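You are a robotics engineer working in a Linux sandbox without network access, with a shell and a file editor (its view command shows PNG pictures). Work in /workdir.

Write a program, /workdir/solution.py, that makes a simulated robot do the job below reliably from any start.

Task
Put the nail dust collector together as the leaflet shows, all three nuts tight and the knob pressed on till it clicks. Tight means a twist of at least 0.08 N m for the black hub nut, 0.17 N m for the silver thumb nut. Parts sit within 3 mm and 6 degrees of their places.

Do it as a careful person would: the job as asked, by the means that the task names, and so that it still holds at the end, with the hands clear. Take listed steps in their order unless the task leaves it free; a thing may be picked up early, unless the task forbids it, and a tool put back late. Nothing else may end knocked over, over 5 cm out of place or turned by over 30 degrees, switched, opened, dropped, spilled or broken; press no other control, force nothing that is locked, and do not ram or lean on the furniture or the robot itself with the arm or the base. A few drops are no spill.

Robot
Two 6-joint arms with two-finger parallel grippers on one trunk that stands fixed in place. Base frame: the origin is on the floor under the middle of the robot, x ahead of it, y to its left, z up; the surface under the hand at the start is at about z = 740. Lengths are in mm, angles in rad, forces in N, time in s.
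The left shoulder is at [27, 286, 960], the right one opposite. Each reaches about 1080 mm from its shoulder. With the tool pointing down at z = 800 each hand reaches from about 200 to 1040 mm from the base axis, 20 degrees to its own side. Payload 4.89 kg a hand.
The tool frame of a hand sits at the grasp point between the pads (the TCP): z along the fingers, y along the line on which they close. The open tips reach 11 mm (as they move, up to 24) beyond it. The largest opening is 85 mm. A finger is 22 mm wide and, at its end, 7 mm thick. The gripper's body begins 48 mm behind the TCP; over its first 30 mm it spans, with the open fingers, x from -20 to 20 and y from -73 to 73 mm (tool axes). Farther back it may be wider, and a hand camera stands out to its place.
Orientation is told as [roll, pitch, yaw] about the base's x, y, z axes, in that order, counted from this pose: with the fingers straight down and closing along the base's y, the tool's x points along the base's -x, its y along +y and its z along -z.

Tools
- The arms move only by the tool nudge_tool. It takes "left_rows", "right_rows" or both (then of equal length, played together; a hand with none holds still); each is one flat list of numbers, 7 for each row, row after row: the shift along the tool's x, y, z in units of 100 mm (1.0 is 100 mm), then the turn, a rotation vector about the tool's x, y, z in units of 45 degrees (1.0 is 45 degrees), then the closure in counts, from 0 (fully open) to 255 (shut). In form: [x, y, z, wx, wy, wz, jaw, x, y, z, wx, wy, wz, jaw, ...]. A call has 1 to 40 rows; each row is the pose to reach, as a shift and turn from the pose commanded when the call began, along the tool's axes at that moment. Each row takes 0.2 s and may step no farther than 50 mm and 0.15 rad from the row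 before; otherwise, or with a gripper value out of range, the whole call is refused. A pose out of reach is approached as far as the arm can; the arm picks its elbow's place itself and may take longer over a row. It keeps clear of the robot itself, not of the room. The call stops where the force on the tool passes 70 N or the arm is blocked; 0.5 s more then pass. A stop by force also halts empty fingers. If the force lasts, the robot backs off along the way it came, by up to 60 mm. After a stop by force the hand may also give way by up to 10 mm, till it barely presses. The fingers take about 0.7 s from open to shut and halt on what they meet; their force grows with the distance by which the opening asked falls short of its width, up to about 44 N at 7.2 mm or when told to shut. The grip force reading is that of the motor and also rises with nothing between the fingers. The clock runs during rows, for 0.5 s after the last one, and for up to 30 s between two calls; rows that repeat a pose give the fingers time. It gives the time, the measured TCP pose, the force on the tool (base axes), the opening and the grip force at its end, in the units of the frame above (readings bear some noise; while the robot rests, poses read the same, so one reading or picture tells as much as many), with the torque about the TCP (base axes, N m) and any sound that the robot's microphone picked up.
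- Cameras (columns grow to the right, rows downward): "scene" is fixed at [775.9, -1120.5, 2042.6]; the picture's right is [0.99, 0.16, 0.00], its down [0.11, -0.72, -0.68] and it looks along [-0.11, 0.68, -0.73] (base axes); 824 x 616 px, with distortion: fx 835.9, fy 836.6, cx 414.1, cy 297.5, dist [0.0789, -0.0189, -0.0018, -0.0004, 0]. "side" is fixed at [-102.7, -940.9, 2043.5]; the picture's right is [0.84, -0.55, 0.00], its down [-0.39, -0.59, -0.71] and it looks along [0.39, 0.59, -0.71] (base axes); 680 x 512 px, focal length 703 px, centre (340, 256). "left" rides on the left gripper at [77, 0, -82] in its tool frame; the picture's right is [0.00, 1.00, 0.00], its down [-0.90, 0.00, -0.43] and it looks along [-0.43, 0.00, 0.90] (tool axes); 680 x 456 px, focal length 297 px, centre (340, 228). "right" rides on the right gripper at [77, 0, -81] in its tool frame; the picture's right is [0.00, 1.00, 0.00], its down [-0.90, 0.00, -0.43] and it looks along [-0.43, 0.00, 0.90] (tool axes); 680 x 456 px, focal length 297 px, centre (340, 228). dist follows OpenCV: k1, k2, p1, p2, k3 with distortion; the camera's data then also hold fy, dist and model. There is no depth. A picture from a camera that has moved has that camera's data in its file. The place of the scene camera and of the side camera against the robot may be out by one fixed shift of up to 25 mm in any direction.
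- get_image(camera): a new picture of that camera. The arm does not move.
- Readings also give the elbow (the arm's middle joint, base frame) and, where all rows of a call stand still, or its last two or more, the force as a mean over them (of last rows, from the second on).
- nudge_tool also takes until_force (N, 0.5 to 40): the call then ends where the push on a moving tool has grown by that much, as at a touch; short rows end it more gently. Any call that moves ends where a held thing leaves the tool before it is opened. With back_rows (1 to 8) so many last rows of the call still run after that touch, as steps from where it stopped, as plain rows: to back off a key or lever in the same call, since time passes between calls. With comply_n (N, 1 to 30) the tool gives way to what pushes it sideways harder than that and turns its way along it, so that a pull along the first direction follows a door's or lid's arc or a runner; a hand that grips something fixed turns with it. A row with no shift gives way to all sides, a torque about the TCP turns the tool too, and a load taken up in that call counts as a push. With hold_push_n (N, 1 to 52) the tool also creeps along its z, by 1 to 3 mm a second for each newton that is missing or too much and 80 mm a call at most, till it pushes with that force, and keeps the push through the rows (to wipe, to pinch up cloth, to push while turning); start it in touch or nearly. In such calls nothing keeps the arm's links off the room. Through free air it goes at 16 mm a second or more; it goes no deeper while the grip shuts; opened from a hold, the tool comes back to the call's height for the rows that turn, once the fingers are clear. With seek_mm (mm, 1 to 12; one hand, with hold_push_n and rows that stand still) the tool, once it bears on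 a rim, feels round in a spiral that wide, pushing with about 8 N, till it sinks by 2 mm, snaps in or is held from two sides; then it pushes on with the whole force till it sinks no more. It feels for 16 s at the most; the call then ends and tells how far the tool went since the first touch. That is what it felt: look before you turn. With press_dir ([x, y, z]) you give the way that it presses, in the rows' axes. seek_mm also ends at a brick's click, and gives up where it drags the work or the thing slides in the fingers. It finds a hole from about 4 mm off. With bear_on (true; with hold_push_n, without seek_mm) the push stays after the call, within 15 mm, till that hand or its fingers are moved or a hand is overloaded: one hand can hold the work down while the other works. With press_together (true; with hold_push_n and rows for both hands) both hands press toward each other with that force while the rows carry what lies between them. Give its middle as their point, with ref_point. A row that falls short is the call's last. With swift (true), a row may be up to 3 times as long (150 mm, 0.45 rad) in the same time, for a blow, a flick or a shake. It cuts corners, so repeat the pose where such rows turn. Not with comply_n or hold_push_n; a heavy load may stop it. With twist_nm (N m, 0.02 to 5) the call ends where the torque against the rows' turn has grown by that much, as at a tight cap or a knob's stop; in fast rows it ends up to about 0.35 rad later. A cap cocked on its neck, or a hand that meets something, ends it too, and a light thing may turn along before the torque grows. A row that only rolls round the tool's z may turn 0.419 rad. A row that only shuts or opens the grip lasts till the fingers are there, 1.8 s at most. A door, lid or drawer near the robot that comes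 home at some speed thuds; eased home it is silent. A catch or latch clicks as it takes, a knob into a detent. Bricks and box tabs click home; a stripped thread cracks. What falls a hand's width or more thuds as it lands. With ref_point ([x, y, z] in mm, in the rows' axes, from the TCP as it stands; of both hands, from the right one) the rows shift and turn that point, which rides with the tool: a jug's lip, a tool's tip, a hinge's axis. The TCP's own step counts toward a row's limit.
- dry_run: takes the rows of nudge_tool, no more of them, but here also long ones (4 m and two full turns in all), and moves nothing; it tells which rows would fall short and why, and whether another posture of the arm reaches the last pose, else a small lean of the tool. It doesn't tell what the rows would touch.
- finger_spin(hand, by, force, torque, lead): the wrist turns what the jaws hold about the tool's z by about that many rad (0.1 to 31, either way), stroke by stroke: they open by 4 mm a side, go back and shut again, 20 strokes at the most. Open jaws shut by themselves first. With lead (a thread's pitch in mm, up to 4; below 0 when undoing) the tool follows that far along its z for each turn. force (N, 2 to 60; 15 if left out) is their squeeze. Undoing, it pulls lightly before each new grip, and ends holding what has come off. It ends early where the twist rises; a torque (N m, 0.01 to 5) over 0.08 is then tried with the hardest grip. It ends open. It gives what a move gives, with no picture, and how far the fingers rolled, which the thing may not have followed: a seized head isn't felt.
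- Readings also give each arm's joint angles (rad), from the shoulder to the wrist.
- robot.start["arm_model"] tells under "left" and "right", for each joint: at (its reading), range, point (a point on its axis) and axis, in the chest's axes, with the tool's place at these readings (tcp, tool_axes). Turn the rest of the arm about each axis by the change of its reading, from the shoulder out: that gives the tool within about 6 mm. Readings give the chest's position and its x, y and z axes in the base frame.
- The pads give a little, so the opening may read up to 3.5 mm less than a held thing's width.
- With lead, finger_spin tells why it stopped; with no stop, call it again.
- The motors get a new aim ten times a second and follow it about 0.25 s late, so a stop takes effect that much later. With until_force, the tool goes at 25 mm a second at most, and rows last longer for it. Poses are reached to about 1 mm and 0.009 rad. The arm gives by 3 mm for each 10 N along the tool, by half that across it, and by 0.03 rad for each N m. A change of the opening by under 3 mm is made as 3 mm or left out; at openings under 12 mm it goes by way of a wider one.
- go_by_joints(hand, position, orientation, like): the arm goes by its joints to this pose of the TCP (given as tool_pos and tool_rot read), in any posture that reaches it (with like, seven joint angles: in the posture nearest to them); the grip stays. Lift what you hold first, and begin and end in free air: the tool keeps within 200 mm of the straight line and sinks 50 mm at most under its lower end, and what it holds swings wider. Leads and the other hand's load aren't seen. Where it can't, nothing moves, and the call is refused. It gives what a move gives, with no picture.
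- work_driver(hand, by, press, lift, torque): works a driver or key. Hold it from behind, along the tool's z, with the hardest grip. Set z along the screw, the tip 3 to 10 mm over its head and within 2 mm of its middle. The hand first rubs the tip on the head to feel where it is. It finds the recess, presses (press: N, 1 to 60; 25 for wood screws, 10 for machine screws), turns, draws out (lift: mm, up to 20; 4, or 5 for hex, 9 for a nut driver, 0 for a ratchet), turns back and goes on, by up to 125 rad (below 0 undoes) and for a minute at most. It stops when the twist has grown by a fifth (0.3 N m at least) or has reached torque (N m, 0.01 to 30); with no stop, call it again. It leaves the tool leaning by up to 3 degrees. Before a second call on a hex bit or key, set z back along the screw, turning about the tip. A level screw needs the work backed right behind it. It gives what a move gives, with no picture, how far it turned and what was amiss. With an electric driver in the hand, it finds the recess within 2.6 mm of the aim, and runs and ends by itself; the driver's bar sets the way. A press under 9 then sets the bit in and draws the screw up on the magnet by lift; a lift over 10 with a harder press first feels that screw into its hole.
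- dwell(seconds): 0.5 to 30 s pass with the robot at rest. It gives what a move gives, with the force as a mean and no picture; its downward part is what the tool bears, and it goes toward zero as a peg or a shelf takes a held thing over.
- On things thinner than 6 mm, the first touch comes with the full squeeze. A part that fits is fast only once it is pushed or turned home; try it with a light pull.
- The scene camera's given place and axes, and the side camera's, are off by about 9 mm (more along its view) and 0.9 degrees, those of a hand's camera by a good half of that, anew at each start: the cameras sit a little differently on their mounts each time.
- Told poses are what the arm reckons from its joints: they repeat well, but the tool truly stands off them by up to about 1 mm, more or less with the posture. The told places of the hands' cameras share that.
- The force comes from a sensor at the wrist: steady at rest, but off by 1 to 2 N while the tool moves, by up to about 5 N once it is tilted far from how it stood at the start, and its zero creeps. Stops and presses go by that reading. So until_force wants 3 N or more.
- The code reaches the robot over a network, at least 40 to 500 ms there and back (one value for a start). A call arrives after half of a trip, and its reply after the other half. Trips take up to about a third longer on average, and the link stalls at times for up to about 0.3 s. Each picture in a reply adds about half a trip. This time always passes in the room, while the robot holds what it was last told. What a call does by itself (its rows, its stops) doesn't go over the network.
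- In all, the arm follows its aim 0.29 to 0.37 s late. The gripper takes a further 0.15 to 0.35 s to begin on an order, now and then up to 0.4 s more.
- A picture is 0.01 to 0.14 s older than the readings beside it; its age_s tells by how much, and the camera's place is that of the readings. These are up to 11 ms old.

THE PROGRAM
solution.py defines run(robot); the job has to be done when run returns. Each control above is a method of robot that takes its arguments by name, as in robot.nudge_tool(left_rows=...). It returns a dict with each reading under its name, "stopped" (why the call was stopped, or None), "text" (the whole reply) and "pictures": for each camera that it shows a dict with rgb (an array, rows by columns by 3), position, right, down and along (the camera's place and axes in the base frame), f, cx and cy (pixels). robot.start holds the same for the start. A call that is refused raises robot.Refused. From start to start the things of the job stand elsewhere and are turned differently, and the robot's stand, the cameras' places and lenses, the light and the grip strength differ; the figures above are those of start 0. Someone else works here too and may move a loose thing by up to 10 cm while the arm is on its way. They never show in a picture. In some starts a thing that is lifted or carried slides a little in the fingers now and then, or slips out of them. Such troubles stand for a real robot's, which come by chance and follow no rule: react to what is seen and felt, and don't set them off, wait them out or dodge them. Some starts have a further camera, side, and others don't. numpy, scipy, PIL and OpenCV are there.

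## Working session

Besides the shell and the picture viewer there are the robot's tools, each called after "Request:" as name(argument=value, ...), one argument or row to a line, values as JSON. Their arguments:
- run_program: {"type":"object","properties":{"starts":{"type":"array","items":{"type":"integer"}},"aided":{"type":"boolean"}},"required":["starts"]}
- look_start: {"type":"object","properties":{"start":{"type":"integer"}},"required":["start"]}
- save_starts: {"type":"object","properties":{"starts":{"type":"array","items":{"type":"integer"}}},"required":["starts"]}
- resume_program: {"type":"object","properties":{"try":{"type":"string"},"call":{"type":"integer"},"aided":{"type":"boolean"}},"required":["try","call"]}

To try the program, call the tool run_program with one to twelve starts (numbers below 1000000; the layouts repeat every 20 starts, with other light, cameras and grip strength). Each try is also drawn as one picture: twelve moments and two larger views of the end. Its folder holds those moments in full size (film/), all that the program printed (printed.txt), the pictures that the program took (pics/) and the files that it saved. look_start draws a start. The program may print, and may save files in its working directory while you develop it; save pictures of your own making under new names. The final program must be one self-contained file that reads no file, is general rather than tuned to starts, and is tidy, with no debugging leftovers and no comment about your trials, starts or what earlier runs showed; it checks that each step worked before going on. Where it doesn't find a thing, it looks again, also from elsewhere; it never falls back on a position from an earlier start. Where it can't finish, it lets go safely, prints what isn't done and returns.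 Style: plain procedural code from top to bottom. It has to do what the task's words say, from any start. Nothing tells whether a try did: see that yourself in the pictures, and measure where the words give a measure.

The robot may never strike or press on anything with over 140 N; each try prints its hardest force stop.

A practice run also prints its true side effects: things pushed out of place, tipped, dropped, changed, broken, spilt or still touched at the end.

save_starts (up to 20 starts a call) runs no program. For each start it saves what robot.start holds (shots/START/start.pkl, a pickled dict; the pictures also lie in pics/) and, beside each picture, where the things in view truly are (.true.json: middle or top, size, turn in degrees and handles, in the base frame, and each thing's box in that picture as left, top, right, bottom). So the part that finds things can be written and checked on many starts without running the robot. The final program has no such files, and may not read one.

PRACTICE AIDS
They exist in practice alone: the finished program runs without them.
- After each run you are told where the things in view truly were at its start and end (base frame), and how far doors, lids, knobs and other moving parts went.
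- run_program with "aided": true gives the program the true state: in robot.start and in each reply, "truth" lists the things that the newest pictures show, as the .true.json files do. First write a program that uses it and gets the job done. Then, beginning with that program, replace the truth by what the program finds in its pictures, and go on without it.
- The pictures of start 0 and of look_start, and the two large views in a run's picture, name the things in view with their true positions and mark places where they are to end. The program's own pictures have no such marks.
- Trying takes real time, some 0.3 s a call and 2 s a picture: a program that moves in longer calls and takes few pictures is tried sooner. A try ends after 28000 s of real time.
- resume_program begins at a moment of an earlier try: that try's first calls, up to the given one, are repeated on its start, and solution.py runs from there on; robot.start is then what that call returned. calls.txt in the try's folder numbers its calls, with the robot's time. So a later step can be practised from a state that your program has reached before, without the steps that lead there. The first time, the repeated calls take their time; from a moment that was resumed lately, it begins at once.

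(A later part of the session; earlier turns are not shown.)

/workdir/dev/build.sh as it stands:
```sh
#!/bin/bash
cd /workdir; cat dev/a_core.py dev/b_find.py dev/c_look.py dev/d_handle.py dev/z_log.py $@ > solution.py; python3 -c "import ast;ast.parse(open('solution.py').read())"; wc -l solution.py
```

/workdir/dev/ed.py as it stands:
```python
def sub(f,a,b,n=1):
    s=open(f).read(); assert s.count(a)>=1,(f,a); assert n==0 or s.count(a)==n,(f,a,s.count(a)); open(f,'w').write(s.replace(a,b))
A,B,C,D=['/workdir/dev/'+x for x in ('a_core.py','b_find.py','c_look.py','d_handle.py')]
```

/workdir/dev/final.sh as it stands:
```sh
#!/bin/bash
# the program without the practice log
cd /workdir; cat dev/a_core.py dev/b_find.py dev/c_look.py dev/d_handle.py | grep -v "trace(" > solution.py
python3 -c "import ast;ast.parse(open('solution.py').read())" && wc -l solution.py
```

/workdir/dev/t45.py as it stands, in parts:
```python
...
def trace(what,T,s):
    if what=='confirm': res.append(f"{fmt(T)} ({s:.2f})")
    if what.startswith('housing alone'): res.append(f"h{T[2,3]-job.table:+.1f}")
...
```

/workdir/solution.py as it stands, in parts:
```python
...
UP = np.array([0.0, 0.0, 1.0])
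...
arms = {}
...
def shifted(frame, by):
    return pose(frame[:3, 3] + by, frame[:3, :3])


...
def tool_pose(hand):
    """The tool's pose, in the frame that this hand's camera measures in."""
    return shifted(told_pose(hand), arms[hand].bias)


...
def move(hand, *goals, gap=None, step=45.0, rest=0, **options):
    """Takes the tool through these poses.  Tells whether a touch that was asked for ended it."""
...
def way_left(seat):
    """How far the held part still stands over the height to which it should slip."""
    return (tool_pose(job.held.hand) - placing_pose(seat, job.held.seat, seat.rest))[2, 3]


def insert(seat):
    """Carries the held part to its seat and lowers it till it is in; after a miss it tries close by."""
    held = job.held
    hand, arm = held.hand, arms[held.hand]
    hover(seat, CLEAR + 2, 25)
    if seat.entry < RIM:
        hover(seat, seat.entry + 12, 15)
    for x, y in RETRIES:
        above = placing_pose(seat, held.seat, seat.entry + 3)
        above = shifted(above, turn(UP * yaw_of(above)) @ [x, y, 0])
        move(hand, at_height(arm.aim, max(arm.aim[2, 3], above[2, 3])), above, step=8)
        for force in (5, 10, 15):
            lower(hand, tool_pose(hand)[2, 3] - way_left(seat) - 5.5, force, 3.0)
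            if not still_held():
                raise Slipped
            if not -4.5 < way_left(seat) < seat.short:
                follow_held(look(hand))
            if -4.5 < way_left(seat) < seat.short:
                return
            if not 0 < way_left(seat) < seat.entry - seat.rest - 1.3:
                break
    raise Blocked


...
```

```bash
cd /workdir && python3 - <<'E'
exec(open('/workdir/dev/ed.py').read())
sub(D, '''def insert(seat):
''', '''def stay_down(hand):
    """A part may slip in just as the touch stops the hand, which then springs back.  Takes the hand down again."""
    arm, deepest = arms[hand], tool_pose(hand)[2, 3]
    move(hand, arm.aim)
    sprung = tool_pose(hand)[2, 3] - deepest
    if sprung > 1:
        trace("sprung", tool_pose(hand), sprung)
        arm.aim = shifted(arm.aim, UP * sprung)
        move(hand, shifted(arm.aim, UP * -sprung), step=2)


def insert(seat):
''')
sub(D, '''            if -4.5 < way_left(seat) < seat.short:
                return
''', '''            if -4.5 < way_left(seat) < seat.short:
                stay_down(hand)
                return
''')
E
bash dev/final.sh; diff dev/cand_022.py solution.py; bash dev/build.sh; cat dev/summ.py
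```

```text
1863 solution.py
1603a1604,1613
> def stay_down(hand):
>     """A part may slip in just as the touch stops the hand, which then springs back.  Takes the hand down again."""
>     arm, deepest = arms[hand], tool_pose(hand)[2, 3]
>     move(hand, arm.aim)
>     sprung = tool_pose(hand)[2, 3] - deepest
>     if sprung > 1:
>         arm.aim = shifted(arm.aim, UP * sprung)
>         move(hand, shifted(arm.aim, UP * -sprung), step=2)
> 
> 
1621a1632
>                 stay_down(hand)
1933 solution.py
import json,glob,pickle,numpy as np
for s in range(20):
    things={}
    for c in ['scene','left','right','side']:
        try: t=json.load(open(f'shots/{s}/pics/000_{c}.true.json'))['things']
        except Exception as e: print('no',c); continue
        for x in t:
            if 'size' in x: things[(x['name'],tuple(x['centre']))]=x
            elif s in(4,): print('   ??',c,x)
    st=pickle.load(open(f'shots/{s}/start.pkl','rb'))
    print('START',s,st['left_tool_pos'],st['right_tool_pos'])
    print('   '+'; '.join(f"{x['name'].split()[-1] if 'nut' not in x['name'] else x['name'].split()[1]} {int(x['centre'][0])},{int(x['centre'][1])},{int(x['foot_top_z'][0])} {int(x['yaw'])}{' TILT'+str(x['tilt']) if x['tilt'] else ''}" for k,x in sorted(things.items())))
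```

Request:
run_program(
  starts=[232,233,234,236,237,239,242,243,260,265,267,269],
)

```text
start 232: the program ran to its end; ended at 809 s after 375 calls; force stops 0; side effects: none; picture: runs/028_start232/film.png
truly, at the start (base frame, mm): collector housing middle [691.0, 55.0, 784.0], turned 107.0 degrees; fan motor middle [645.0, -123.0, 768.0], turned -90.0 degrees; fan wheel middle [750.0, -150.0, 756.0], turned -90.0 degrees; pleated filter middle [861.0, 381.0, 758.0], turned 177.0 degrees; grille middle [672.0, 341.0, 757.0], turned 89.0 degrees; wrist pad middle [833.0, -165.0, 764.0], turned -90.0 degrees; black hub nut middle [648.0, -208.0, 754.0], turned 166.0 degrees; silver thumb nut middle [703.0, -229.0, 755.0], turned 90.0 degrees; silver thumb nut middle [778.0, -337.0, 747.0], turned -80.0 degrees; speed knob middle [645.0, -253.0, 756.0], turned 90.0 degrees; parts board middle [756.0, 323.0, 744.0], turned -89.0 degrees; parts board middle [730.0, -185.0, 744.0], turned -90.0 degrees; purple towel middle [768.0, 564.0, 763.0], its own corners [[690.0, 628.0, 743.0], [762.0, 511.0, 742.0], [879.0, 507.0, 743.0], [734.0, 646.0, 751.0]], 25% lying open
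truly, at the end (base frame, mm): collector housing middle [690.0, 54.0, 784.0], turned 106.0 degrees; fan motor middle [664.0, 46.0, 768.0], turned -75.0 degrees; fan wheel middle [664.0, 46.0, 770.0], turned -119.0 degrees; pleated filter middle [665.0, 47.0, 804.0], turned 106.0 degrees; grille middle [664.0, 46.0, 823.0], turned 106.0 degrees; wrist pad middle [764.0, 50.0, 803.0], turned -73.0 degrees; black hub nut middle [664.0, 46.0, 785.0], turned 141.0 degrees; silver thumb nut middle [686.0, -29.0, 824.0], turned 24.0 degrees; silver thumb nut middle [642.0, 121.0, 824.0], turned -90.0 degrees; speed knob middle [739.0, 137.0, 803.0], turned 106.0 degrees; purple towel middle [768.0, 564.0, 763.0], its own corners [[690.0, 628.0, 743.0], [762.0, 511.0, 742.0], [879.0, 507.0, 743.0], [734.0, 646.0, 751.0]], 25% lying open; parts board middle [756.0, 323.0, 744.0], turned -89.0 degrees
#50 t93 motor: fitted
#76 t138 fan: fitted
#127 t268 hub nut: fitted
#156 t328 filter: fitted
#184 t381 grille: fitted
#194 t408 thumb nut: the fingers shut to 0.0 mm
#256 t553 thumb nut: fitted
#310 t690 thumb nut: fitted
#345 t749 knob: fitted
#374 t804 pad: fitted
#374 t804 The dust collector is put together.
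#375 t809 real 3282 cpu 61

start 233: the program ran to its end; ended at 784 s after 364 calls; force stops 0; side effects: none; picture: runs/028_start233/film.png
truly, at the start (base frame, mm): collector housing middle [539.0, 51.0, 784.0], turned 86.0 degrees; fan motor middle [545.0, -123.0, 768.0], turned -90.0 degrees; fan wheel middle [650.0, -150.0, 756.0], turned -90.0 degrees; pleated filter middle [723.0, 314.0, 758.0], turned -85.0 degrees; grille middle [568.0, 301.0, 757.0], turned -85.0 degrees; wrist pad middle [733.0, -165.0, 764.0], turned -90.0 degrees; black hub nut middle [533.0, -177.0, 754.0], turned 124.0 degrees; silver thumb nut middle [605.0, -253.0, 755.0], turned 90.0 degrees; silver thumb nut middle [699.0, -279.0, 755.0], turned 171.0 degrees; speed knob middle [529.0, -286.0, 756.0], turned -151.0 degrees; parts board middle [630.0, -185.0, 744.0], turned -90.0 degrees; parts board middle [645.0, 308.0, 744.0], turned -85.0 degrees
truly, at the end (base frame, mm): collector housing middle [538.0, 50.0, 784.0], turned 86.0 degrees; fan motor middle [512.0, 52.0, 768.0], turned -94.0 degrees; fan wheel middle [512.0, 51.0, 770.0], turned -116.0 degrees; pleated filter middle [511.0, 51.0, 804.0], turned -94.0 degrees; grille middle [511.0, 51.0, 823.0], turned -94.0 degrees; wrist pad middle [607.0, 21.0, 803.0], turned -94.0 degrees; black hub nut middle [512.0, 52.0, 785.0], turned 118.0 degrees; silver thumb nut middle [506.0, -26.0, 824.0], turned 80.0 degrees; silver thumb nut middle [517.0, 130.0, 824.0], turned 91.0 degrees; speed knob middle [613.0, 111.0, 803.0], turned -155.0 degrees; purple towel middle [668.0, 564.0, 763.0], its own corners [[590.0, 628.0, 743.0], [662.0, 511.0, 742.0], [779.0, 507.0, 743.0], [634.0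, 646.0, 751.0]], 25% lying open; parts board middle [645.0, 308.0, 744.0], turned -85.0 degrees; parts board middle [630.0, -185.0, 744.0], turned -90.0 degrees
#50 t91 motor: fitted
#76 t137 fan: fitted
#130 t269 hub nut: fitted
#159 t329 filter: fitted
#187 t382 grille: fitted
#241 t522 thumb nut: fitted
#298 t662 thumb nut: fitted
#334 t724 knob: fitted
#363 t779 pad: fitted
#363 t779 The dust collector is put together.
#364 t784 real 3506 cpu 62

start 234: the program ran to its end; ended at 999 s after 400 calls; force stops 0; side effects: none; picture: runs/028_start234/film.png
truly, at the start (base frame, mm): collector housing middle [599.0, 96.0, 784.0], turned -86.0 degrees; fan motor middle [545.0, -73.0, 768.0], turned -90.0 degrees; fan wheel middle [650.0, -100.0, 756.0], turned -90.0 degrees; pleated filter middle [736.0, 363.0, 758.0], turned -90.0 degrees; grille middle [535.0, 445.0, 757.0], turned 8.0 degrees; wrist pad middle [733.0, -115.0, 764.0], turned -90.0 degrees; black hub nut middle [545.0, -140.0, 754.0], turned 90.0 degrees; silver thumb nut middle [616.0, -217.0, 755.0], turned -18.0 degrees; silver thumb nut middle [720.0, -229.0, 755.0], turned -161.0 degrees; speed knob middle [545.0, -203.0, 756.0], turned 90.0 degrees; parts board middle [630.0, -135.0, 744.0], turned -90.0 degrees; parts board middle [658.0, 363.0, 744.0], turned -90.0 degrees; purple towel middle [668.0, 614.0, 763.0], its own corners [[590.0, 678.0, 743.0], [662.0, 561.0, 742.0], [779.0, 557.0, 743.0], [634.0, 696.0, 751.0]], 25% lying open
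truly, at the end (base frame, mm): collector housing middle [600.0, 96.0, 784.0], turned -86.0 degrees; fan motor middle [627.0, 98.0, 768.0], turned -87.0 degrees; fan wheel middle [627.0, 98.0, 770.0], turned -119.0 degrees; pleated filter middle [627.0, 98.0, 804.0], turned -86.0 degrees; grille middle [627.0, 98.0, 823.0], turned 94.0 degrees; wrist pad middle [529.0, 114.0, 803.0], turned 94.0 degrees; black hub nut middle [627.0, 98.0, 785.0], turned 83.0 degrees; silver thumb nut middle [621.0, 176.0, 824.0], turned -31.0 degrees; silver thumb nut middle [633.0, 21.0, 824.0], turned -168.0 degrees; speed knob middle [535.0, 25.0, 803.0], turned 95.0 degrees; parts board middle [658.0, 363.0, 744.0], turned -90.0 degrees; purple towel middle [668.0, 614.0, 763.0], its own corners [[590.0, 678.0, 743.0], [662.0, 561.0, 742.0], [779.0, 557.0, 743.0], [634.0, 696.0, 751.0]], 25% lying open; parts board middle [630.0, -135.0, 744.0], turned -90.0 degrees
#36 t84 motor: it slipped out of the fingers
#65 t142 motor: fitted
#91 t196 fan: fitted
#100 t223 hub nut: the fingers shut to 0.0 mm
#157 t378 hub nut: the hub nut is not seen in its place
#168 t406 hub nut: fitted
#196 t474 filter: fitted
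#224 t540 grille: fitted
#275 t692 thumb nut: fitted
#334 t854 thumb nut: fitted
#369 t922 knob: fitted
#399 t993 pad: fitted
#399 t993 The dust collector is put together.
#400 t999 real 4072 cpu 78

start 236: the program ran to its end; ended at 834 s after 368 calls; force stops 0; side effects: none; picture: runs/028_start236/film.png
truly, at the start (base frame, mm): collector housing middle [648.0, 151.0, 784.0], turned 81.0 degrees; fan motor middle [545.0, -23.0, 768.0], turned -90.0 degrees; fan wheel middle [650.0, -50.0, 756.0], turned -90.0 degrees; pleated filter middle [738.0, 395.0, 758.0], turned -90.0 degrees; grille middle [516.0, 447.0, 757.0], turned -89.0 degrees; wrist pad middle [754.0, -90.0, 764.0], turned 70.0 degrees; black hub nut middle [545.0, -90.0, 754.0], turned 90.0 degrees; silver thumb nut middle [618.0, -137.0, 755.0], turned -85.0 degrees; silver thumb nut middle [691.0, -206.0, 747.0], turned 167.0 degrees; speed knob middle [623.0, -186.0, 756.0], turned -64.0 degrees; parts board middle [660.0, 395.0, 744.0], turned -90.0 degrees; parts board middle [630.0, -85.0, 744.0], turned -90.0 degrees; purple towel middle [668.0, 664.0, 763.0], its own corners [[590.0, 728.0, 743.0], [662.0, 611.0, 742.0], [779.0, 607.0, 743.0], [634.0, 746.0, 751.0]], 25% lying open; dust collector leaflet middle [938.0, 171.0, 873.0], turned -90.0 degrees
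truly, at the end (base frame, mm): collector housing middle [647.0, 150.0, 784.0], turned 81.0 degrees; fan motor middle [620.0, 155.0, 768.0], turned -100.0 degrees; fan wheel middle [621.0, 154.0, 770.0], turned -119.0 degrees; pleated filter middle [620.0, 154.0, 804.0], turned -99.0 degrees; grille middle [620.0, 154.0, 823.0], turned -99.0 degrees; wrist pad middle [713.0, 115.0, 803.0], turned 81.0 degrees; black hub nut middle [620.0, 155.0, 785.0], turned 89.0 degrees; silver thumb nut middle [633.0, 231.0, 824.0], turned -142.0 degrees; silver thumb nut middle [608.0, 77.0, 824.0], turned -117.0 degrees; speed knob middle [727.0, 204.0, 803.0], turned -74.0 degrees; parts board middle [660.0, 395.0, 744.0], turned -90.0 degrees; purple towel middle [668.0, 664.0, 763.0], its own corners [[590.0, 728.0, 743.0], [662.0, 611.0, 742.0], [779.0, 607.0, 743.0], [634.0, 746.0, 751.0]], 25% lying open
#50 t96 motor: fitted
#76 t145 fan: fitted
#126 t277 hub nut: the hub nut is not seen in its place
#137 t302 hub nut: fitted
#165 t360 filter: fitted
#193 t416 grille: fitted
#251 t567 thumb nut: fitted
#302 t704 thumb nut: fitted
#338 t770 knob: fitted
#367 t829 pad: fitted
#367 t829 The dust collector is put together.
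#368 t834 real 3480 cpu 66

start 237: the program ran to its end; ended at 767 s after 365 calls; force stops 0; side effects: none; picture: runs/028_start237/film.png
truly, at the start (base frame, mm): collector housing middle [618.0, 73.0, 784.0], turned -88.0 degrees; fan motor middle [539.0, -132.0, 768.0], turned 0.0 degrees; fan wheel middle [639.0, -112.0, 756.0], turned 10.0 degrees; pleated filter middle [713.0, 305.0, 758.0], turned 63.0 degrees; grille middle [524.0, 292.0, 757.0], turned 90.0 degrees; wrist pad middle [775.0, -154.0, 761.0], turned 92.0 degrees; black hub nut middle [528.0, -303.0, 746.0], turned -169.0 degrees; silver thumb nut middle [574.0, -253.0, 755.0], turned 15.0 degrees; silver thumb nut middle [743.0, -253.0, 755.0], turned -171.0 degrees; speed knob middle [544.0, -194.0, 756.0], turned -83.0 degrees; parts board middle [654.0, 300.0, 744.0], turned -93.0 degrees; dust collector leaflet middle [930.0, 55.0, 873.0], turned -90.0 degrees; parts board middle [630.0, -185.0, 744.0], turned -90.0 degrees
truly, at the end (base frame, mm): collector housing middle [617.0, 73.0, 784.0], turned -88.0 degrees; fan motor middle [644.0, 74.0, 768.0], turned 1.0 degrees; fan wheel middle [645.0, 74.0, 770.0], turned -18.0 degrees; pleated filter middle [645.0, 74.0, 804.0], turned 92.0 degrees; grille middle [645.0, 74.0, 823.0], turned 92.0 degrees; wrist pad middle [546.0, 95.0, 803.0], turned 92.0 degrees; black hub nut middle [644.0, 74.0, 785.0], turned -88.0 degrees; silver thumb nut middle [642.0, 152.0, 824.0], turned -4.0 degrees; silver thumb nut middle [647.0, -4.0, 824.0], turned -179.0 degrees; speed knob middle [550.0, 5.0, 803.0], turned -80.0 degrees; purple towel middle [668.0, 564.0, 763.0], its own corners [[590.0, 628.0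, 743.0], [662.0, 511.0, 742.0], [779.0, 507.0, 743.0], [633.0, 646.0, 751.0]], 25% lying open; parts board middle [654.0, 300.0, 744.0], turned -93.0 degrees; parts board middle [630.0, -185.0, 744.0], turned -90.0 degrees
#50 t89 motor: fitted
#76 t134 fan: fitted
#128 t262 hub nut: fitted
#157 t318 filter: fitted
#185 t369 grille: fitted
#237 t502 thumb nut: fitted
#297 t643 thumb nut: fitted
#331 t696 knob: fitted
#364 t762 pad: fitted
#364 t762 The dust collector is put together.
#365 t767 real 3451 cpu 65

start 239: the program ran to its end; ended at 914 s after 407 calls; force stops 0; side effects: none; picture: runs/028_start239/film.png
truly, at the start (base frame, mm): collector housing middle [627.0, -5.0, 784.0], turned 99.0 degrees; fan motor middle [595.0, -173.0, 768.0], turned -90.0 degrees; fan wheel middle [700.0, -200.0, 756.0], turned -90.0 degrees; pleated filter middle [776.0, 245.0, 758.0], turned -91.0 degrees; grille middle [616.0, 279.0, 757.0], turned 97.0 degrees; wrist pad middle [783.0, -215.0, 764.0], turned -90.0 degrees; black hub nut middle [595.0, -240.0, 754.0], turned 90.0 degrees; silver thumb nut middle [655.0, -303.0, 755.0], turned 90.0 degrees; silver thumb nut middle [762.0, -325.0, 755.0], turned 109.0 degrees; speed knob middle [574.0, -349.0, 753.0], turned 169.0 degrees; parts board middle [680.0, -235.0, 744.0], turned -90.0 degrees; parts board middle [698.0, 247.0, 744.0], turned -91.0 degrees
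truly, at the end (base frame, mm): collector housing middle [625.0, -6.0, 784.0], turned 98.0 degrees; fan motor middle [599.0, -10.0, 768.0], turned -83.0 degrees; fan wheel middle [599.0, -10.0, 770.0], turned -13.0 degrees; pleated filter middle [599.0, -10.0, 804.0], turned -82.0 degrees; grille middle [598.0, -10.0, 823.0], turned 98.0 degrees; wrist pad middle [699.0, -20.0, 803.0], turned 98.0 degrees; black hub nut middle [599.0, -10.0, 785.0], turned 92.0 degrees; silver thumb nut middle [610.0, -87.0, 824.0], turned 23.0 degrees; silver thumb nut middle [587.0, 67.0, 824.0], turned 93.0 degrees; speed knob middle [685.0, 69.0, 803.0], turned -97.0 degrees; purple towel middle [718.0, 514.0, 763.0], its own corners [[640.0, 578.0, 743.0], [712.0, 461.0, 742.0], [829.0, 457.0, 743.0], [683.0, 596.0, 751.0]], 25% lying open; parts board middle [680.0, -235.0, 744.0], turned -90.0 degrees; parts board middle [698.0, 247.0, 744.0], turned -91.0 degrees
#50 t97 motor: fitted
#76 t148 fan: fitted
#125 t278 hub nut: fitted
#142 t319 filter: it slipped out of the fingers
#177 t385 filter: fitted
#205 t441 grille: fitted
#259 t589 thumb nut: fitted
#316 t730 thumb nut: fitted
#376 t847 knob: fitted
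#406 t909 pad: fitted
#406 t909 The dust collector is put together.
#407 t914 real 3948 cpu 74

start 242: the program ran to its end; ended at 787 s after 351 calls; force stops 0; side effects: none; picture: runs/028_start242/film.png
truly, at the start (base frame, mm): collector housing middle [654.0, 105.0, 784.0], turned 163.0 degrees; fan motor middle [595.0, -73.0, 768.0], turned -90.0 degrees; fan wheel middle [700.0, -100.0, 756.0], turned -90.0 degrees; pleated filter middle [788.0, 345.0, 758.0], turned -90.0 degrees; grille middle [632.0, 345.0, 757.0], turned -90.0 degrees; wrist pad middle [783.0, -115.0, 764.0], turned -90.0 degrees; black hub nut middle [612.0, -124.0, 754.0], turned -29.0 degrees; silver thumb nut middle [671.0, -188.0, 755.0], turned 48.0 degrees; silver thumb nut middle [711.0, -303.0, 747.0], turned 159.0 degrees; speed knob middle [582.0, -186.0, 756.0], turned -166.0 degrees; parts board middle [680.0, -135.0, 744.0], turned -90.0 degrees; parts board middle [710.0, 345.0, 744.0], turned -90.0 degrees
truly, at the end (base frame, mm): collector housing middle [654.0, 105.0, 784.0], turned 163.0 degrees; fan motor middle [646.0, 79.0, 768.0], turned -108.0 degrees; fan wheel middle [645.0, 79.0, 770.0], turned -117.0 degrees; pleated filter middle [647.0, 79.0, 804.0], turned -17.0 degrees; grille middle [647.0, 79.0, 823.0], turned -16.0 degrees; wrist pad middle [698.0, 165.0, 803.0], turned -17.0 degrees; black hub nut middle [646.0, 79.0, 785.0], turned -26.0 degrees; silver thumb nut middle [721.0, 56.0, 824.0], turned 37.0 degrees; silver thumb nut middle [571.0, 102.0, 824.0], turned 152.0 degrees; speed knob middle [611.0, 191.0, 803.0], turned -93.0 degrees; purple towel middle [718.0, 614.0, 763.0], its own corners [[640.0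, 678.0, 743.0], [712.0, 561.0, 742.0], [829.0, 557.0, 743.0], [684.0, 696.0, 751.0]], 25% lying open; parts board middle [710.0, 345.0, 744.0], turned -90.0 degrees
#50 t93 motor: fitted
#76 t140 fan: fitted
#125 t270 hub nut: fitted
#154 t329 filter: fitted
#182 t383 grille: fitted
#233 t523 thumb nut: fitted
#287 t667 thumb nut: fitted
#321 t725 knob: fitted
#350 t782 pad: fitted
#350 t782 The dust collector is put together.
#351 t787 real 3325 cpu 62

start 243: the program ran to its end; ended at 766 s after 376 calls; force stops 0; side effects: none; picture: runs/028_start243/film.png
truly, at the start (base frame, mm): collector housing middle [670.0, -4.0, 784.0], turned 4.0 degrees; fan motor middle [597.0, -184.0, 768.0], turned 101.0 degrees; fan wheel middle [700.0, -200.0, 756.0], turned -90.0 degrees; pleated filter middle [787.0, 269.0, 758.0], turned -89.0 degrees; grille middle [623.0, 286.0, 757.0], turned -100.0 degrees; wrist pad middle [783.0, -215.0, 764.0], turned -90.0 degrees; black hub nut middle [595.0, -240.0, 754.0], turned 90.0 degrees; silver thumb nut middle [660.0, -327.0, 755.0], turned -141.0 degrees; silver thumb nut middle [697.0, -387.0, 747.0], turned -138.0 degrees; speed knob middle [582.0, -285.0, 756.0], turned 96.0 degrees; parts board middle [680.0, -235.0, 744.0], turned -90.0 degrees; parts board middle [709.0, 268.0, 744.0], turned -89.0 degrees; dust collector leaflet middle [983.0, 1.0, 873.0], turned -90.0 degrees
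truly, at the end (base frame, mm): collector housing middle [670.0, -4.0, 784.0], turned 3.0 degrees; fan motor middle [668.0, 23.0, 768.0], turned 92.0 degrees; fan wheel middle [668.0, 22.0, 770.0], turned -118.0 degrees; pleated filter middle [668.0, 23.0, 804.0], turned -176.0 degrees; grille middle [669.0, 23.0, 823.0], turned -177.0 degrees; wrist pad middle [651.0, -76.0, 803.0], turned -177.0 degrees; black hub nut middle [668.0, 23.0, 785.0], turned 85.0 degrees; silver thumb nut middle [746.0, 27.0, 824.0], turned -153.0 degrees; silver thumb nut middle [590.0, 18.0, 824.0], turned 151.0 degrees; speed knob middle [740.0, -70.0, 803.0], turned 10.0 degrees; purple towel middle [718.0, 514.0, 763.0], its own corners [[640.0, 578.0, 743.0], [712.0, 461.0, 742.0], [829.0, 457.0, 743.0], [683.0, 596.0, 751.0]], 25% lying open; parts board middle [709.0, 268.0, 744.0], turned -89.0 degrees; parts board middle [680.0, -235.0, 744.0], turned -90.0 degrees
#50 t89 motor: fitted
#76 t134 fan: fitted
#125 t255 hub nut: fitted
#154 t310 filter: fitted
#182 t361 grille: fitted
#250 t511 thumb nut: fitted
#310 t655 thumb nut: fitted
#347 t712 knob: fitted
#375 t762 pad: fitted
#375 t762 The dust collector is put together.
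#376 t766 real 3477 cpu 59

start 260: the program ran to its end; ended at 873 s after 379 calls; force stops 0; side effects: none; picture: runs/028_start260/film.png
truly, at the start (base frame, mm): collector housing middle [646.0, 42.0, 784.0], turned -84.0 degrees; fan motor middle [527.0, -129.0, 768.0], turned -153.0 degrees; fan wheel middle [650.0, -150.0, 756.0], turned -90.0 degrees; pleated filter middle [722.0, 328.0, 758.0], turned -92.0 degrees; grille middle [566.0, 333.0, 757.0], turned -92.0 degrees; wrist pad middle [733.0, -165.0, 764.0], turned -90.0 degrees; black hub nut middle [528.0, -233.0, 754.0], turned 29.0 degrees; silver thumb nut middle [617.0, -274.0, 755.0], turned 148.0 degrees; silver thumb nut middle [653.0, -354.0, 747.0], turned 109.0 degrees; speed knob middle [561.0, -282.0, 756.0], turned -86.0 degrees; parts board middle [630.0, -185.0, 744.0], turned -90.0 degrees; parts board middle [644.0, 331.0, 744.0], turned -92.0 degrees
truly, at the end (base frame, mm): collector housing middle [646.0, 41.0, 784.0], turned -84.0 degrees; fan motor middle [672.0, 44.0, 768.0], turned -175.0 degrees; fan wheel middle [672.0, 44.0, 770.0], turned -118.0 degrees; pleated filter middle [673.0, 44.0, 804.0], turned -84.0 degrees; grille middle [672.0, 45.0, 823.0], turned -84.0 degrees; wrist pad middle [573.0, 58.0, 803.0], turned -84.0 degrees; black hub nut middle [672.0, 44.0, 785.0], turned 28.0 degrees; silver thumb nut middle [664.0, 122.0, 824.0], turned 134.0 degrees; silver thumb nut middle [680.0, -33.0, 824.0], turned 98.0 degrees; speed knob middle [583.0, -31.0, 803.0], turned -80.0 degrees; purple towel middle [668.0, 564.0, 763.0], its own corners [[590.0, 628.0, 743.0], [662.0, 511.0, 742.0], [779.0, 507.0, 743.0], [634.0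, 646.0, 751.0]], 25% lying open; parts board middle [644.0, 331.0, 744.0], turned -92.0 degrees; parts board middle [630.0, -185.0, 744.0], turned -90.0 degrees
#50 t99 motor: fitted
#62 t127 fan: it slipped out of the fingers
#91 t178 fan: fitted
#141 t312 hub nut: fitted
#170 t375 filter: fitted
#198 t432 grille: fitted
#256 t584 thumb nut: fitted
#315 t746 thumb nut: fitted
#349 t808 knob: fitted
#378 t868 pad: fitted
#378 t868 The dust collector is put together.
#379 t873 real 3607 cpu 68

start 265: the program ran to its end; ended at 980 s after 422 calls; force stops 0; side effects: none; picture: runs/028_start265/film.png
truly, at the start (base frame, mm): collector housing middle [631.0, 61.0, 784.0], turned -11.0 degrees; fan motor middle [522.0, -117.0, 768.0], turned -90.0 degrees; fan wheel middle [650.0, -150.0, 756.0], turned -90.0 degrees; pleated filter middle [734.0, 302.0, 758.0], turned -91.0 degrees; grille middle [519.0, 325.0, 757.0], turned -39.0 degrees; wrist pad middle [733.0, -165.0, 764.0], turned -90.0 degrees; black hub nut middle [547.0, -304.0, 751.0], turned -5.0 degrees; silver thumb nut middle [605.0, -253.0, 755.0], turned 90.0 degrees; silver thumb nut middle [737.0, -345.0, 747.0], turned -127.0 degrees; speed knob middle [615.0, -298.0, 753.0], turned 77.0 degrees; parts board middle [656.0, 304.0, 744.0], turned -91.0 degrees; parts board middle [630.0, -185.0, 744.0], turned -90.0 degrees; purple towel middle [668.0, 564.0, 763.0], its own corners [[590.0, 628.0, 743.0], [662.0, 511.0, 742.0], [779.0, 507.0, 743.0], [633.0, 646.0, 751.0]], 25% lying open; dust collector leaflet middle [916.0, -48.0, 873.0], turned -89.0 degrees
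truly, at the end (base frame, mm): collector housing middle [630.0, 60.0, 784.0], turned -10.0 degrees; fan motor middle [635.0, 86.0, 768.0], turned -100.0 degrees; fan wheel middle [635.0, 85.0, 770.0], turned -119.0 degrees; pleated filter middle [635.0, 86.0, 804.0], turned -10.0 degrees; grille middle [635.0, 87.0, 823.0], turned -11.0 degrees; wrist pad middle [594.0, -6.0, 803.0], turned -10.0 degrees; black hub nut middle [635.0, 86.0, 785.0], turned -68.0 degrees; silver thumb nut middle [712.0, 72.0, 824.0], turned 107.0 degrees; silver thumb nut middle [559.0, 100.0, 824.0], turned -143.0 degrees; speed knob middle [683.0, -21.0, 803.0], turned -115.0 degrees; purple towel middle [668.0, 564.0, 763.0], its own corners [[590.0, 628.0, 743.0], [662.0, 511.0, 742.0], [779.0, 507.0, 743.0], [633.0, 646.0, 751.0]], 25% lying open; parts board middle [656.0, 304.0, 744.0], turned -91.0 degrees; parts board middle [630.0, -185.0, 744.0], turned -90.0 degrees
#50 t99 motor: fitted
#76 t151 fan: fitted
#151 t347 hub nut: fitted
#180 t410 filter: fitted
#208 t468 grille: fitted
#269 t624 thumb nut: fitted
#335 t798 thumb nut: fitted
#393 t917 knob: fitted
#421 t975 pad: fitted
#421 t975 The dust collector is put together.
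#422 t980 real 3943 cpu 76

start 267: the program ran to its end; ended at 808 s after 368 calls; force stops 0; side effects: none; picture: runs/028_start267/film.png
truly, at the start (base frame, mm): collector housing middle [737.0, 171.0, 784.0], turned -86.0 degrees; fan motor middle [577.0, -53.0, 768.0], turned -57.0 degrees; fan wheel middle [692.0, -49.0, 756.0], turned -79.0 degrees; pleated filter middle [777.0, 404.0, 758.0], turned -87.0 degrees; grille middle [569.0, 432.0, 757.0], turned 165.0 degrees; wrist pad middle [803.0, -164.0, 764.0], turned 82.0 degrees; black hub nut middle [597.0, -108.0, 754.0], turned 101.0 degrees; silver thumb nut middle [668.0, -158.0, 755.0], turned 101.0 degrees; silver thumb nut middle [741.0, -169.0, 755.0], turned 112.0 degrees; speed knob middle [574.0, -203.0, 756.0], turned 104.0 degrees; parts board middle [679.0, -86.0, 744.0], turned -79.0 degrees; parts board middle [699.0, 400.0, 744.0], turned -87.0 degrees
truly, at the end (base frame, mm): collector housing middle [737.0, 172.0, 784.0], turned -86.0 degrees; fan motor middle [763.0, 173.0, 768.0], turned -87.0 degrees; fan wheel middle [764.0, 173.0, 770.0], turned 1.0 degrees; pleated filter middle [764.0, 173.0, 804.0], turned -86.0 degrees; grille middle [763.0, 173.0, 823.0], turned 94.0 degrees; wrist pad middle [665.0, 191.0, 803.0], turned -86.0 degrees; black hub nut middle [763.0, 173.0, 785.0], turned 105.0 degrees; silver thumb nut middle [758.0, 251.0, 824.0], turned 92.0 degrees; silver thumb nut middle [769.0, 96.0, 824.0], turned 106.0 degrees; speed knob middle [671.0, 101.0, 803.0], turned 108.0 degrees; parts board middle [699.0, 400.0, 744.0], turned -87.0 degrees; purple towel middle [718.0, 664.0, 763.0], its own corners [[640.0, 728.0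, 743.0], [712.0, 611.0, 742.0], [829.0, 607.0, 743.0], [684.0, 746.0, 751.0]], 25% lying open
#60 t108 motor: fitted
#86 t155 fan: fitted
#139 t288 hub nut: fitted
#167 t342 filter: fitted
#195 t397 grille: fitted
#250 t540 thumb nut: fitted
#301 t680 thumb nut: fitted
#338 t745 knob: fitted
#367 t802 pad: fitted
#367 t802 The dust collector is put together.
#368 t808 real 3409 cpu 56

start 269: the program ran to its end; ended at 766 s after 371 calls; force stops 0; side effects: none; picture: runs/028_start269/film.png
truly, at the start (base frame, mm): collector housing middle [684.0, -1.0, 784.0], turned 101.0 degrees; fan motor middle [611.0, -170.0, 768.0], turned -96.0 degrees; fan wheel middle [700.0, -200.0, 756.0], turned -90.0 degrees; pleated filter middle [786.0, 257.0, 758.0], turned -91.0 degrees; grille middle [599.0, 293.0, 757.0], turned -115.0 degrees; wrist pad middle [783.0, -215.0, 764.0], turned -90.0 degrees; black hub nut middle [595.0, -240.0, 754.0], turned 90.0 degrees; silver thumb nut middle [681.0, -291.0, 755.0], turned 96.0 degrees; silver thumb nut middle [782.0, -316.0, 755.0], turned -149.0 degrees; speed knob middle [602.0, -324.0, 756.0], turned 76.0 degrees; parts board middle [708.0, 258.0, 744.0], turned -91.0 degrees; parts board middle [680.0, -235.0, 744.0], turned -90.0 degrees
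truly, at the end (base frame, mm): collector housing middle [683.0, -1.0, 784.0], turned 100.0 degrees; fan motor middle [657.0, -6.0, 768.0], turned -81.0 degrees; fan wheel middle [656.0, -6.0, 770.0], turned -117.0 degrees; pleated filter middle [657.0, -6.0, 804.0], turned -80.0 degrees; grille middle [656.0, -6.0, 823.0], turned -80.0 degrees; wrist pad middle [757.0, -12.0, 803.0], turned 100.0 degrees; black hub nut middle [657.0, -6.0, 785.0], turned 89.0 degrees; silver thumb nut middle [671.0, -83.0, 824.0], turned 78.0 degrees; silver thumb nut middle [642.0, 71.0, 824.0], turned -162.0 degrees; speed knob middle [740.0, 76.0, 803.0], turned 87.0 degrees; purple towel middle [718.0, 514.0, 763.0], its own corners [[640.0, 578.0, 743.0], [712.0, 461.0, 742.0], [829.0, 457.0, 743.0], [684.0, 596.0, 751.0]], 25% lying open; parts board middle [680.0, -235.0, 744.0], turned -90.0 degrees; parts board middle [708.0, 258.0, 744.0], turned -91.0 degrees
#50 t90 motor: fitted
#76 t136 fan: fitted
#126 t262 hub nut: fitted
#155 t317 filter: fitted
#183 t369 grille: fitted
#233 t500 thumb nut: fitted
#302 t646 thumb nut: fitted
#341 t708 knob: fitted
#370 t761 pad: fitted
#370 t761 The dust collector is put together.
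#371 t766 real 3111 cpu 59
```

```bash
cd /workdir && cp dev/cand_022.py solution.py
```

```text
(no output)
```

```bash
cd /workdir && cmp solution.py dev/cand_022.py && echo "solution = cand_022"; grep -c stay_down dev/d_handle.py; echo --- sprung; for d in runs/028_*; do awk -v d=$(basename $d) '/^STEP/{s=$2" "$3} /^try /{t=$0} /^sprung/{print d, s, "|", substr(t,1,32), "| sprung", $NF}' $d/log.txt; done; echo --- confirm hub nut; for d in runs/028_*; do awk -v d=$(basename $d) '/^STEP/{s=$2} s=="hub"&&/^confirm/{print d, $0}' $d/log.txt; done; echo --- tighten; grep -h "^tighten" runs/028_*/log.txt | awk '{printf "%s ", $NF}'; echo; echo --- snaps; grep -c snap runs/028_*/log.txt
```

```text
solution = cand_022
2
--- sprung
028_start232 thumb nut | try 0.0 0.0 left 0.1 of 5.0 [-78 | sprung 3.10
028_start233 thumb nut | try 0.0 0.0 left 2.0 of 5.0 [78. | sprung 1.50
028_start236 thumb nut | try 0.0 0.0 left 0.4 of 5.0 [78. | sprung 2.80
028_start239 thumb nut | try 0.0 0.0 left 2.2 of 5.0 [-78 | sprung 1.60
--- confirm hub nut
028_start232 confirm [-0.08  0.08 38.76] yaw -0.0 tilt 0.9 0.74
028_start233 confirm [-0.32 -0.23 38.32] yaw 0.0 tilt 1.3 0.72
028_start234 confirm [-0.09 -0.25 39.35] yaw 0.0 tilt 0.8 0.79
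028_start236 confirm [-0.03  0.13 38.58] yaw -0.0 tilt 1.1 0.79
028_start237 confirm [-0.23 -0.03 38.88] yaw 0.0 tilt 0.8 0.74
028_start239 confirm [-0.1   0.11 38.56] yaw -0.0 tilt 1.0 0.77
028_start242 confirm [ 0.27 -0.23 38.75] yaw -0.0 tilt 0.8 0.74
028_start243 confirm [ 0.01  0.33 38.54] yaw -0.0 tilt 0.8 0.75
028_start260 confirm [-0.01  0.02 38.77] yaw 0.0 tilt 0.6 0.74
028_start265 confirm [-0.21  0.11 38.64] yaw 0.0 tilt 1.2 0.76
028_start267 confirm [-0.21 -0.12 38.56] yaw 0.0 tilt 1.2 0.79
028_start269 confirm [-0.02  0.02 38.68] yaw 0.0 tilt 0.6 0.80
--- tighten
0.16 0.28 0.27 0.22 0.36 0.28 0.17 0.27 0.30 0.16 0.28 0.32 0.15 0.28 0.35 0.16 0.27 0.33 0.15 0.28 0.30 0.16 0.31 0.27 0.21 0.31 0.30 0.24 0.34 0.29 0.16 0.31 0.27 0.27 0.27 0.31 
--- snaps
runs/028_start232/log.txt:1
runs/028_start233/log.txt:1
runs/028_start234/log.txt:1
runs/028_start236/log.txt:1
runs/028_start237/log.txt:1
runs/028_start239/log.txt:1
runs/028_start242/log.txt:1
runs/028_start243/log.txt:1
runs/028_start260/log.txt:1
runs/028_start265/log.txt:1
runs/028_start267/log.txt:1
runs/028_start269/log.txt:1
```

```bash
cd /workdir && for s in 234 236; do echo == $s; grep -n "not seen in its place" -B12 -A32 runs/028_start$s/log.txt | grep -v "_rows=" | cut -c1-170; done
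```

```text
== 234
218-  #149 t365.0 r 1r p[626.8  97.8 806.7] y55 e[-0.5  0.1  0.2] F[-0.6, 0.4, 0.4] Mz0.12 g22.0/40.7
219-  #150 t366.2 r 1r p[626.8  97.8 806.7] y51 e[-0.5  0.1  0.2] F[-0.2, 0.6, 0.1] Mz0.14 g22.0/40.5
220-tighten 1 steps [626.77  97.83 806.7 ] yaw 51.1 tilt 179.6 0.17
221-  #151 t367.8 r 1r p[626.8  97.8 806.7] y51 e[-0.5  0.1  0.2] F[-0.4, 0.4, -0.2] Mz-0.02 g31.6/0.0
222-  #152 t369.5 r 3r p[626.7  97.7 826.1] y51 e[-0.5 -0.  -0.4] F[0.1, -0.1, -0.3] Mz-0.03 g31.6/0.0
223-  #153 t370.9 r 2r p[626.7  97.7 869.1] y51 e[-0.5 -0.   0.5] F[0.0, 0.4, -0.2] Mz-0.05 g31.6/0.2
224-  #154 t373.0 r 2r p[627.1  97.7 856.9] y58 e[0.2 0.4 0.3] F[0.1, 0.4, 0.1] Mz-0.02 g85.3/0.0
225-  #155 look right
226-  #156 t377.9 r 16r p[626.7  97.3 856.9] y-57 e[-0.2 -0.   0.3] F[-0.2, 0.0, 0.0] Mz-0.02 g85.3/0.1
227-  #157 look right
228-housing [627.05  97.21 741.02] yaw -85.7 tilt 0.0 0.92
229-confirm [-0.09 -0.25 39.35] yaw 0.0 tilt 0.8 0.79
230:PRINT hub nut: the hub nut is not seen in its place
231-  #158 t383.5 r 18r p[ 450.  -480.6  948.1] y-0 e[-0.  -0.6 -2.5] F[-0.3, 0.7, 0.0] Mz-0.02 g85.3/0.0
232-  #159 t386.7 l 11r p[583.9  98.1 900.5] y0 e[ 1.   0.6 -0.1] F[0.5, 0.0, -0.9] Mz-0.01 g85.3/0.1
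233-  #160 look left
234-  #161 t390.7 l 9r p[628.   97.6 856.7] y58 e[1.  0.4 0.1] F[0.3, -0.1, -0.5] Mz-0.03 g85.3/0.0
235-  #162 look left
236-  #163 t395.5 l 16r p[627.8  97.7 856.8] y-57 e[0.8 0.5 0.2] F[0.4, -0.5, -0.5] Mz-0.01 g85.3/0.0
237-  #164 look left
238-first fit [626.18  98.28 779.17] yaw -85.7 tilt 2.7 0.76
239-three views [626.2   98.32 779.14] yaw 0.0 tilt 2.6 0.78
240-  #165 t400.1 l 4r p[618.2 121.  863.8] y-69 e[0.5 0.2 1.2] F[-0.2, -0.4, -0.5] Mz0.0 g85.3/0.1
241-  #166 look left
242-  #167 t405.7 l 19r p[618.1  75.6 862.6] y69 e[ 0.4 -0.3  0. ] F[-0.5, 0.3, -0.7] Mz-0.02 g85.3/0.1
243-  #168 look left
244-five views [626.25  98.32 778.78] yaw -0.0 tilt 2.5 0.79
245-level [626.66  98.39 779.35] yaw -0.0 tilt 0.0 0.85
246-PRINT hub nut: fitted
247-STEP filter 168
248-guess [736.68 362.77 748.98] yaw 89.9 tilt 0.0 0.75
249-guess [753.26 232.57 745.14] yaw 89.6 tilt 0.0 0.10
250-  #169 t415.0 l 12r p[691.8 363.2 900.2] y0 e[-0.3  0.4 -0.4] F[-0.7, -0.4, -0.9] Mz0.0 g85.3/0.1
251-  #170 look left
252-sighting [735.33 362.87 749.23] yaw 89.9 tilt 0.0 0.79
253-  #171 t419.2 l 9r p[734.8 362.5 856.7] y57 e[-0.5 -0.4  0.1] F[0.2, -1.1, -0.6] Mz0.0 g85.3/0.0
254-  #172 look left
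255-  #173 t424.1 l 16r p[735.5 363.3 856.1] y-57 e[ 0.2  0.4 -0.5] F[0.3, -0.2, -1.0] Mz-0.01 g85.3/0.1
256-  #174 look left
257-three views [735.5  362.94 749.32] yaw 89.9 tilt 0.4 0.82
258-level [735.51 362.96 749.47] yaw 89.9 tilt 0.0 0.71
259-  #175 t431.1 l 8r p[627.4  97.5 856.7] y-57 e[0.4 0.3 0.1] F[0.4, -0.1, -1.0] Mz-0.01 g85.3/0.0
260-  #176 look left
261-  #177 t436.0 l 16r p[627.4  97.  856.8] y57 e[ 0.4 -0.2  0.2] F[1.1, -0.1, -0.9] Mz-0.02 g85.3/0.1
262-  #178 look left
== 236
174-  #118 t266.4 r 1r p[622.3 154.3 806.5] y54 e[-0.1 -0.1  0.3] F[0.8, -0.8, 0.0] Mz0.15 g21.6/42.5
175-  #119 t267.4 r 1r p[622.3 154.3 806.4] y51 e[-0.1 -0.1  0.2] F[0.1, -0.3, -0.5] Mz0.16 g21.6/43.0
176-tighten 1 steps [622.27 154.33 806.37] yaw 51.0 tilt 179.8 0.16
177-  #120 t268.8 r 1r p[622.3 154.3 806.5] y50 e[-0.1 -0.1  0.3] F[0.0, 0.3, -0.5] Mz0.01 g31.7/0.0
178-  #121 t270.1 r 3r p[622.1 154.5 826.3] y50 e[-0.3  0.1  0.1] F[0.3, -0.2, -0.2] Mz0.0 g31.7/0.1
179-  #122 t271.3 r 2r p[622.1 154.3 868.2] y50 e[-0.3 -0.1  0.2] F[0.9, 0.0, 0.1] Mz0.0 g31.7/0.0
180-  #123 t273.1 r 2r p[622.  154.9 856.2] y57 e[-0.3  0.1  0.2] F[0.2, -0.5, 0.0] Mz0.01 g85.1/0.0
181-  #124 look right
182-  #125 t277.4 r 16r p[622.2 154.9 856.2] y-57 e[-0.1  0.1  0.2] F[0.0, -0.1, 0.4] Mz0.0 g85.1/0.0
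183-  #126 look right
184-housing [622.36 154.73 740.51] yaw 80.8 tilt 0.0 0.94
185-confirm [-0.03  0.13 38.58] yaw -0.0 tilt 1.1 0.79
186:PRINT hub nut: the hub nut is not seen in its place
187-  #127 t282.6 r 19r p[ 451.  -479.9  951.5] y0 e[1.  0.1 1.5] F[0.5, -0.1, 0.3] Mz0.0 g85.1/0.1
188-  #128 t285.2 l 9r p[578.  155.3 898.9] y-0 e[-0.1  0.2 -1.1] F[-0.8, -0.1, 0.6] Mz-0.01 g85.1/0.0
189-  #129 look left
190-  #130 t288.7 l 9r p[622.6 155.2 855.6] y-57 e[ 0.2  0.4 -0.4] F[-0.5, 0.1, 0.2] Mz0.01 g85.1/0.1
191-  #131 look left
192-  #132 t293.0 l 16r p[622.5 154.4 855.7] y57 e[ 0.1 -0.4 -0.3] F[0.2, -0.6, 0.4] Mz-0.01 g85.1/0.1
193-  #133 look left
194-first fit [621.03 155.67 778.53] yaw 80.8 tilt 2.1 0.80
195-three views [620.92 155.65 778.44] yaw 89.8 tilt 2.6 0.79
196-  #134 t296.9 l 4r p[612.7 132.9 862.3] y69 e[ 0.2 -0.1  0.3] F[0.6, 0.0, 0.8] Mz0.01 g85.1/0.0
197-  #135 look left
198-  #136 t301.8 l 19r p[612.3 177.8 862. ] y-69 e[-0.2 -0.3 -0. ] F[-0.6, 0.4, 0.3] Mz0.02 g85.1/0.1
199-  #137 look left
200-five views [620.96 155.57 778.23] yaw 89.9 tilt 2.9 0.78
201-level [621.34 155.55 778.54] yaw 89.9 tilt 0.0 0.78
202-PRINT hub nut: fitted
203-STEP filter 137
204-guess [737.4 394.8 748.1] yaw 90.1 tilt 0.0 0.74
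205-  #138 t308.6 l 12r p[692.8 395.3 900.2] y0 e[-0.1  0.5  0.2] F[-0.7, -0.6, -0.6] Mz0.0 g85.1/0.1
206-  #139 look left
207-sighting [736.98 394.87 748.49] yaw 90.0 tilt 0.0 0.82
208-  #140 t312.3 l 9r p[737.3 394.7 855.9] y57 e[ 0.3 -0.2 -0.1] F[-0.7, 0.0, 0.3] Mz0.0 g85.1/0.1
209-  #141 look left
210-  #142 t316.6 l 16r p[737.1 394.9 856.2] y-57 e[0.1 0.  0.2] F[-0.5, 0.5, 0.5] Mz-0.01 g85.1/0.0
211-  #143 look left
212-three views [737.23 394.91 748.41] yaw 90.0 tilt 0.5 0.82
213-level [737.29 394.96 748.58] yaw 90.0 tilt 0.0 0.71
214-  #144 t323.6 l 7r p[622.  154.5 855.4] y-57 e[-0.4 -0.3 -0.6] F[0.0, -0.2, 0.4] Mz0.01 g85.1/0.1
215-  #145 look left
216-  #146 t327.9 l 16r p[622.2 154.6 855.7] y57 e[-0.2 -0.2 -0.3] F[-0.2, 0.5, -0.1] Mz0.0 g85.1/0.0
217-  #147 look left
218-housing [621.38 155.35 740.29] yaw 80.8 tilt 0.0 0.94
```

```bash
cd /workdir && sed -n '/^def tinted/,/^def /p' solution.py; sed -n '/^def likeness/,/^def /p' solution.py; sed -n '/^def tints/,/^def /p' solution.py; grep -n "tinted(" solution.py; sed -n '/^def define/,/^THUMB_NUT/p' solution.py
```

```text
def tinted(part, frame, views):
    """Up to 1, whether the part's colour shows at this pose.  The pale parts take on that of what is round them."""
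    middle, shown = middle_of(part, frame), [0.0]
    points = middle + 0.6 * (apply(frame, part.hull) - middle)
    for view in views:
        pixels = project(view, points)
        seen = in_sight(view, pixels) & clear_of_housing(points, view_camera(view)[:3, 3])
        shown += [*sample(tint(part, view), pixels[None])[0, seen]]
    return 1.0 if part in PALE else min(1.0, 0.4 + (1.2 if part.size < 30 else 5) * np.mean(shown))


def ranked(matches):
def likeness(view, colour):
    """For each pixel, from 0 to 1, how well it matches a colour.  The table's wood gives the white balance."""
    if colour in view.matches:
        return view.matches[colour]
    red, blue, spread, darkest, brightest = colour
    arm, logs = arms[view.hand], np.log(view.rgb + 4)
    if arm.balance is None:
        shown = logs[~view.covered]
        warmth = shown[:, 0] - shown[:, 2]
        arm.balance = np.median(shown[warmth > np.percentile(warmth, 80) - 0.15], 0) - [WOOD[0], 0, WOOD[1]]
    levels = logs - (arm.balance + [red, 0, blue]).astype(np.float32)
    # A channel near white may be clipped, and truly brighter than it reads.
    levels = np.minimum(levels + 0.012 * np.clip(view.rgb - 238, 0, 10), levels.max(2, keepdims=True))
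    green = levels[..., 1]
    match = np.exp(-((levels[..., 0] - green) ** 2 + (levels[..., 2] - green) ** 2) / (2 * spread ** 2))
    view.matches[colour] = match * np.clip(np.minimum(green - darkest, brightest - green) / 0.2 + 0.5, 0, 1)
    return view.matches[colour]


def bareness(view):
899:def tinted(part, frame, views):
918:    return ranked((frame, support * resting(part, frame) * tinted(part, frame, views)) for frame, support in fits)[0]
1726:    if support * tinted(part, frame, views) ** 2 < 0.44 or not on_seat(seat, shifted(frame, -offset), seat.place[2]):
def define(name, edges, colour, size, face, period, hull=None, width=0.0, top=0.0, depth=0.0):
    return Record(name=name, edges=edges, colour=colour, size=size, face=face, period=period, hull=hull,
                  width=width, top=top, depth=depth)


def slab(x, y, *heights):
    return np.vstack([rectangle(-x, x, -y, y, z, 12, 0, 0)[:, :3] for z in heights])


def rings(*pairs):
    return np.vstack([circle(radius, z, 16)[:, :3] for radius, z in pairs])


BOARD_TOP = 8.0
WOOD = (0.2, -0.33, 0.08, -0.9, 2.0)
BOARD = (-0.15, 0.13, 0.07, -0.8, 2.0)
PLATE = (0.0, 0.0, 0.12, -9.0, -0.2)
HOUSING = define("housing", assembly_edges, (0.0, 0.0, 0.06, -0.2, 2.0), 135.0, (RIM, 0.75), 2 * np.pi)
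MOTOR = define("motor", motor_edges, (0.0, 0.02, 0.06, -0.4, 2.0), 29.0, (14.0, 0.75), np.pi / 2,
               np.vstack([slab(20, 20, 0, 14), slab(2, 2, 41)]), 40.0, 14.0, 9.0)
FAN = define("fan", hub_edges, (-0.85, -0.07, 0.3, -1.0, 2.0), 53.0, (14.0, 0.65), 0.0,
             rings((15, 0), (52, 2), (52, 8), (15, 16)), 30.0, 16.0, 5.0)
HUB_NUT = define("hub nut", hub_nut_edges, (0.0, 0.0, 0.12, -9.0, -0.5), 12.0, (12.0, 0.8), 0.0,
                 rings((8, 0), (11, 4), (11, 13)), 22.0, 13.0, 8.0)
FILTER = define("filter", filter_edges, (0.0, 0.02, 0.07, -1.2, 0.0), 114.0, (20.0, 0.5), np.pi,
                slab(92, 67, 0, 20), 12.0, 20.0, 9.0)
GRILLE = define("grille", grille_edges, (0.18, -0.58, 0.09, -0.8, 2.0), 114.0, (3.0, 0.25), np.pi,
                np.vstack([slab(92, 67, 0, 3), slab(5, 18, 18)]), 11.0, 18.0, 12.0)
THUMB_NUT = define("thumb nut", thumb_nut_edges, (0.04, -0.04, 0.085, -1.2, 2.0), 13.5, (13.0, 0.8), 0.0,
```

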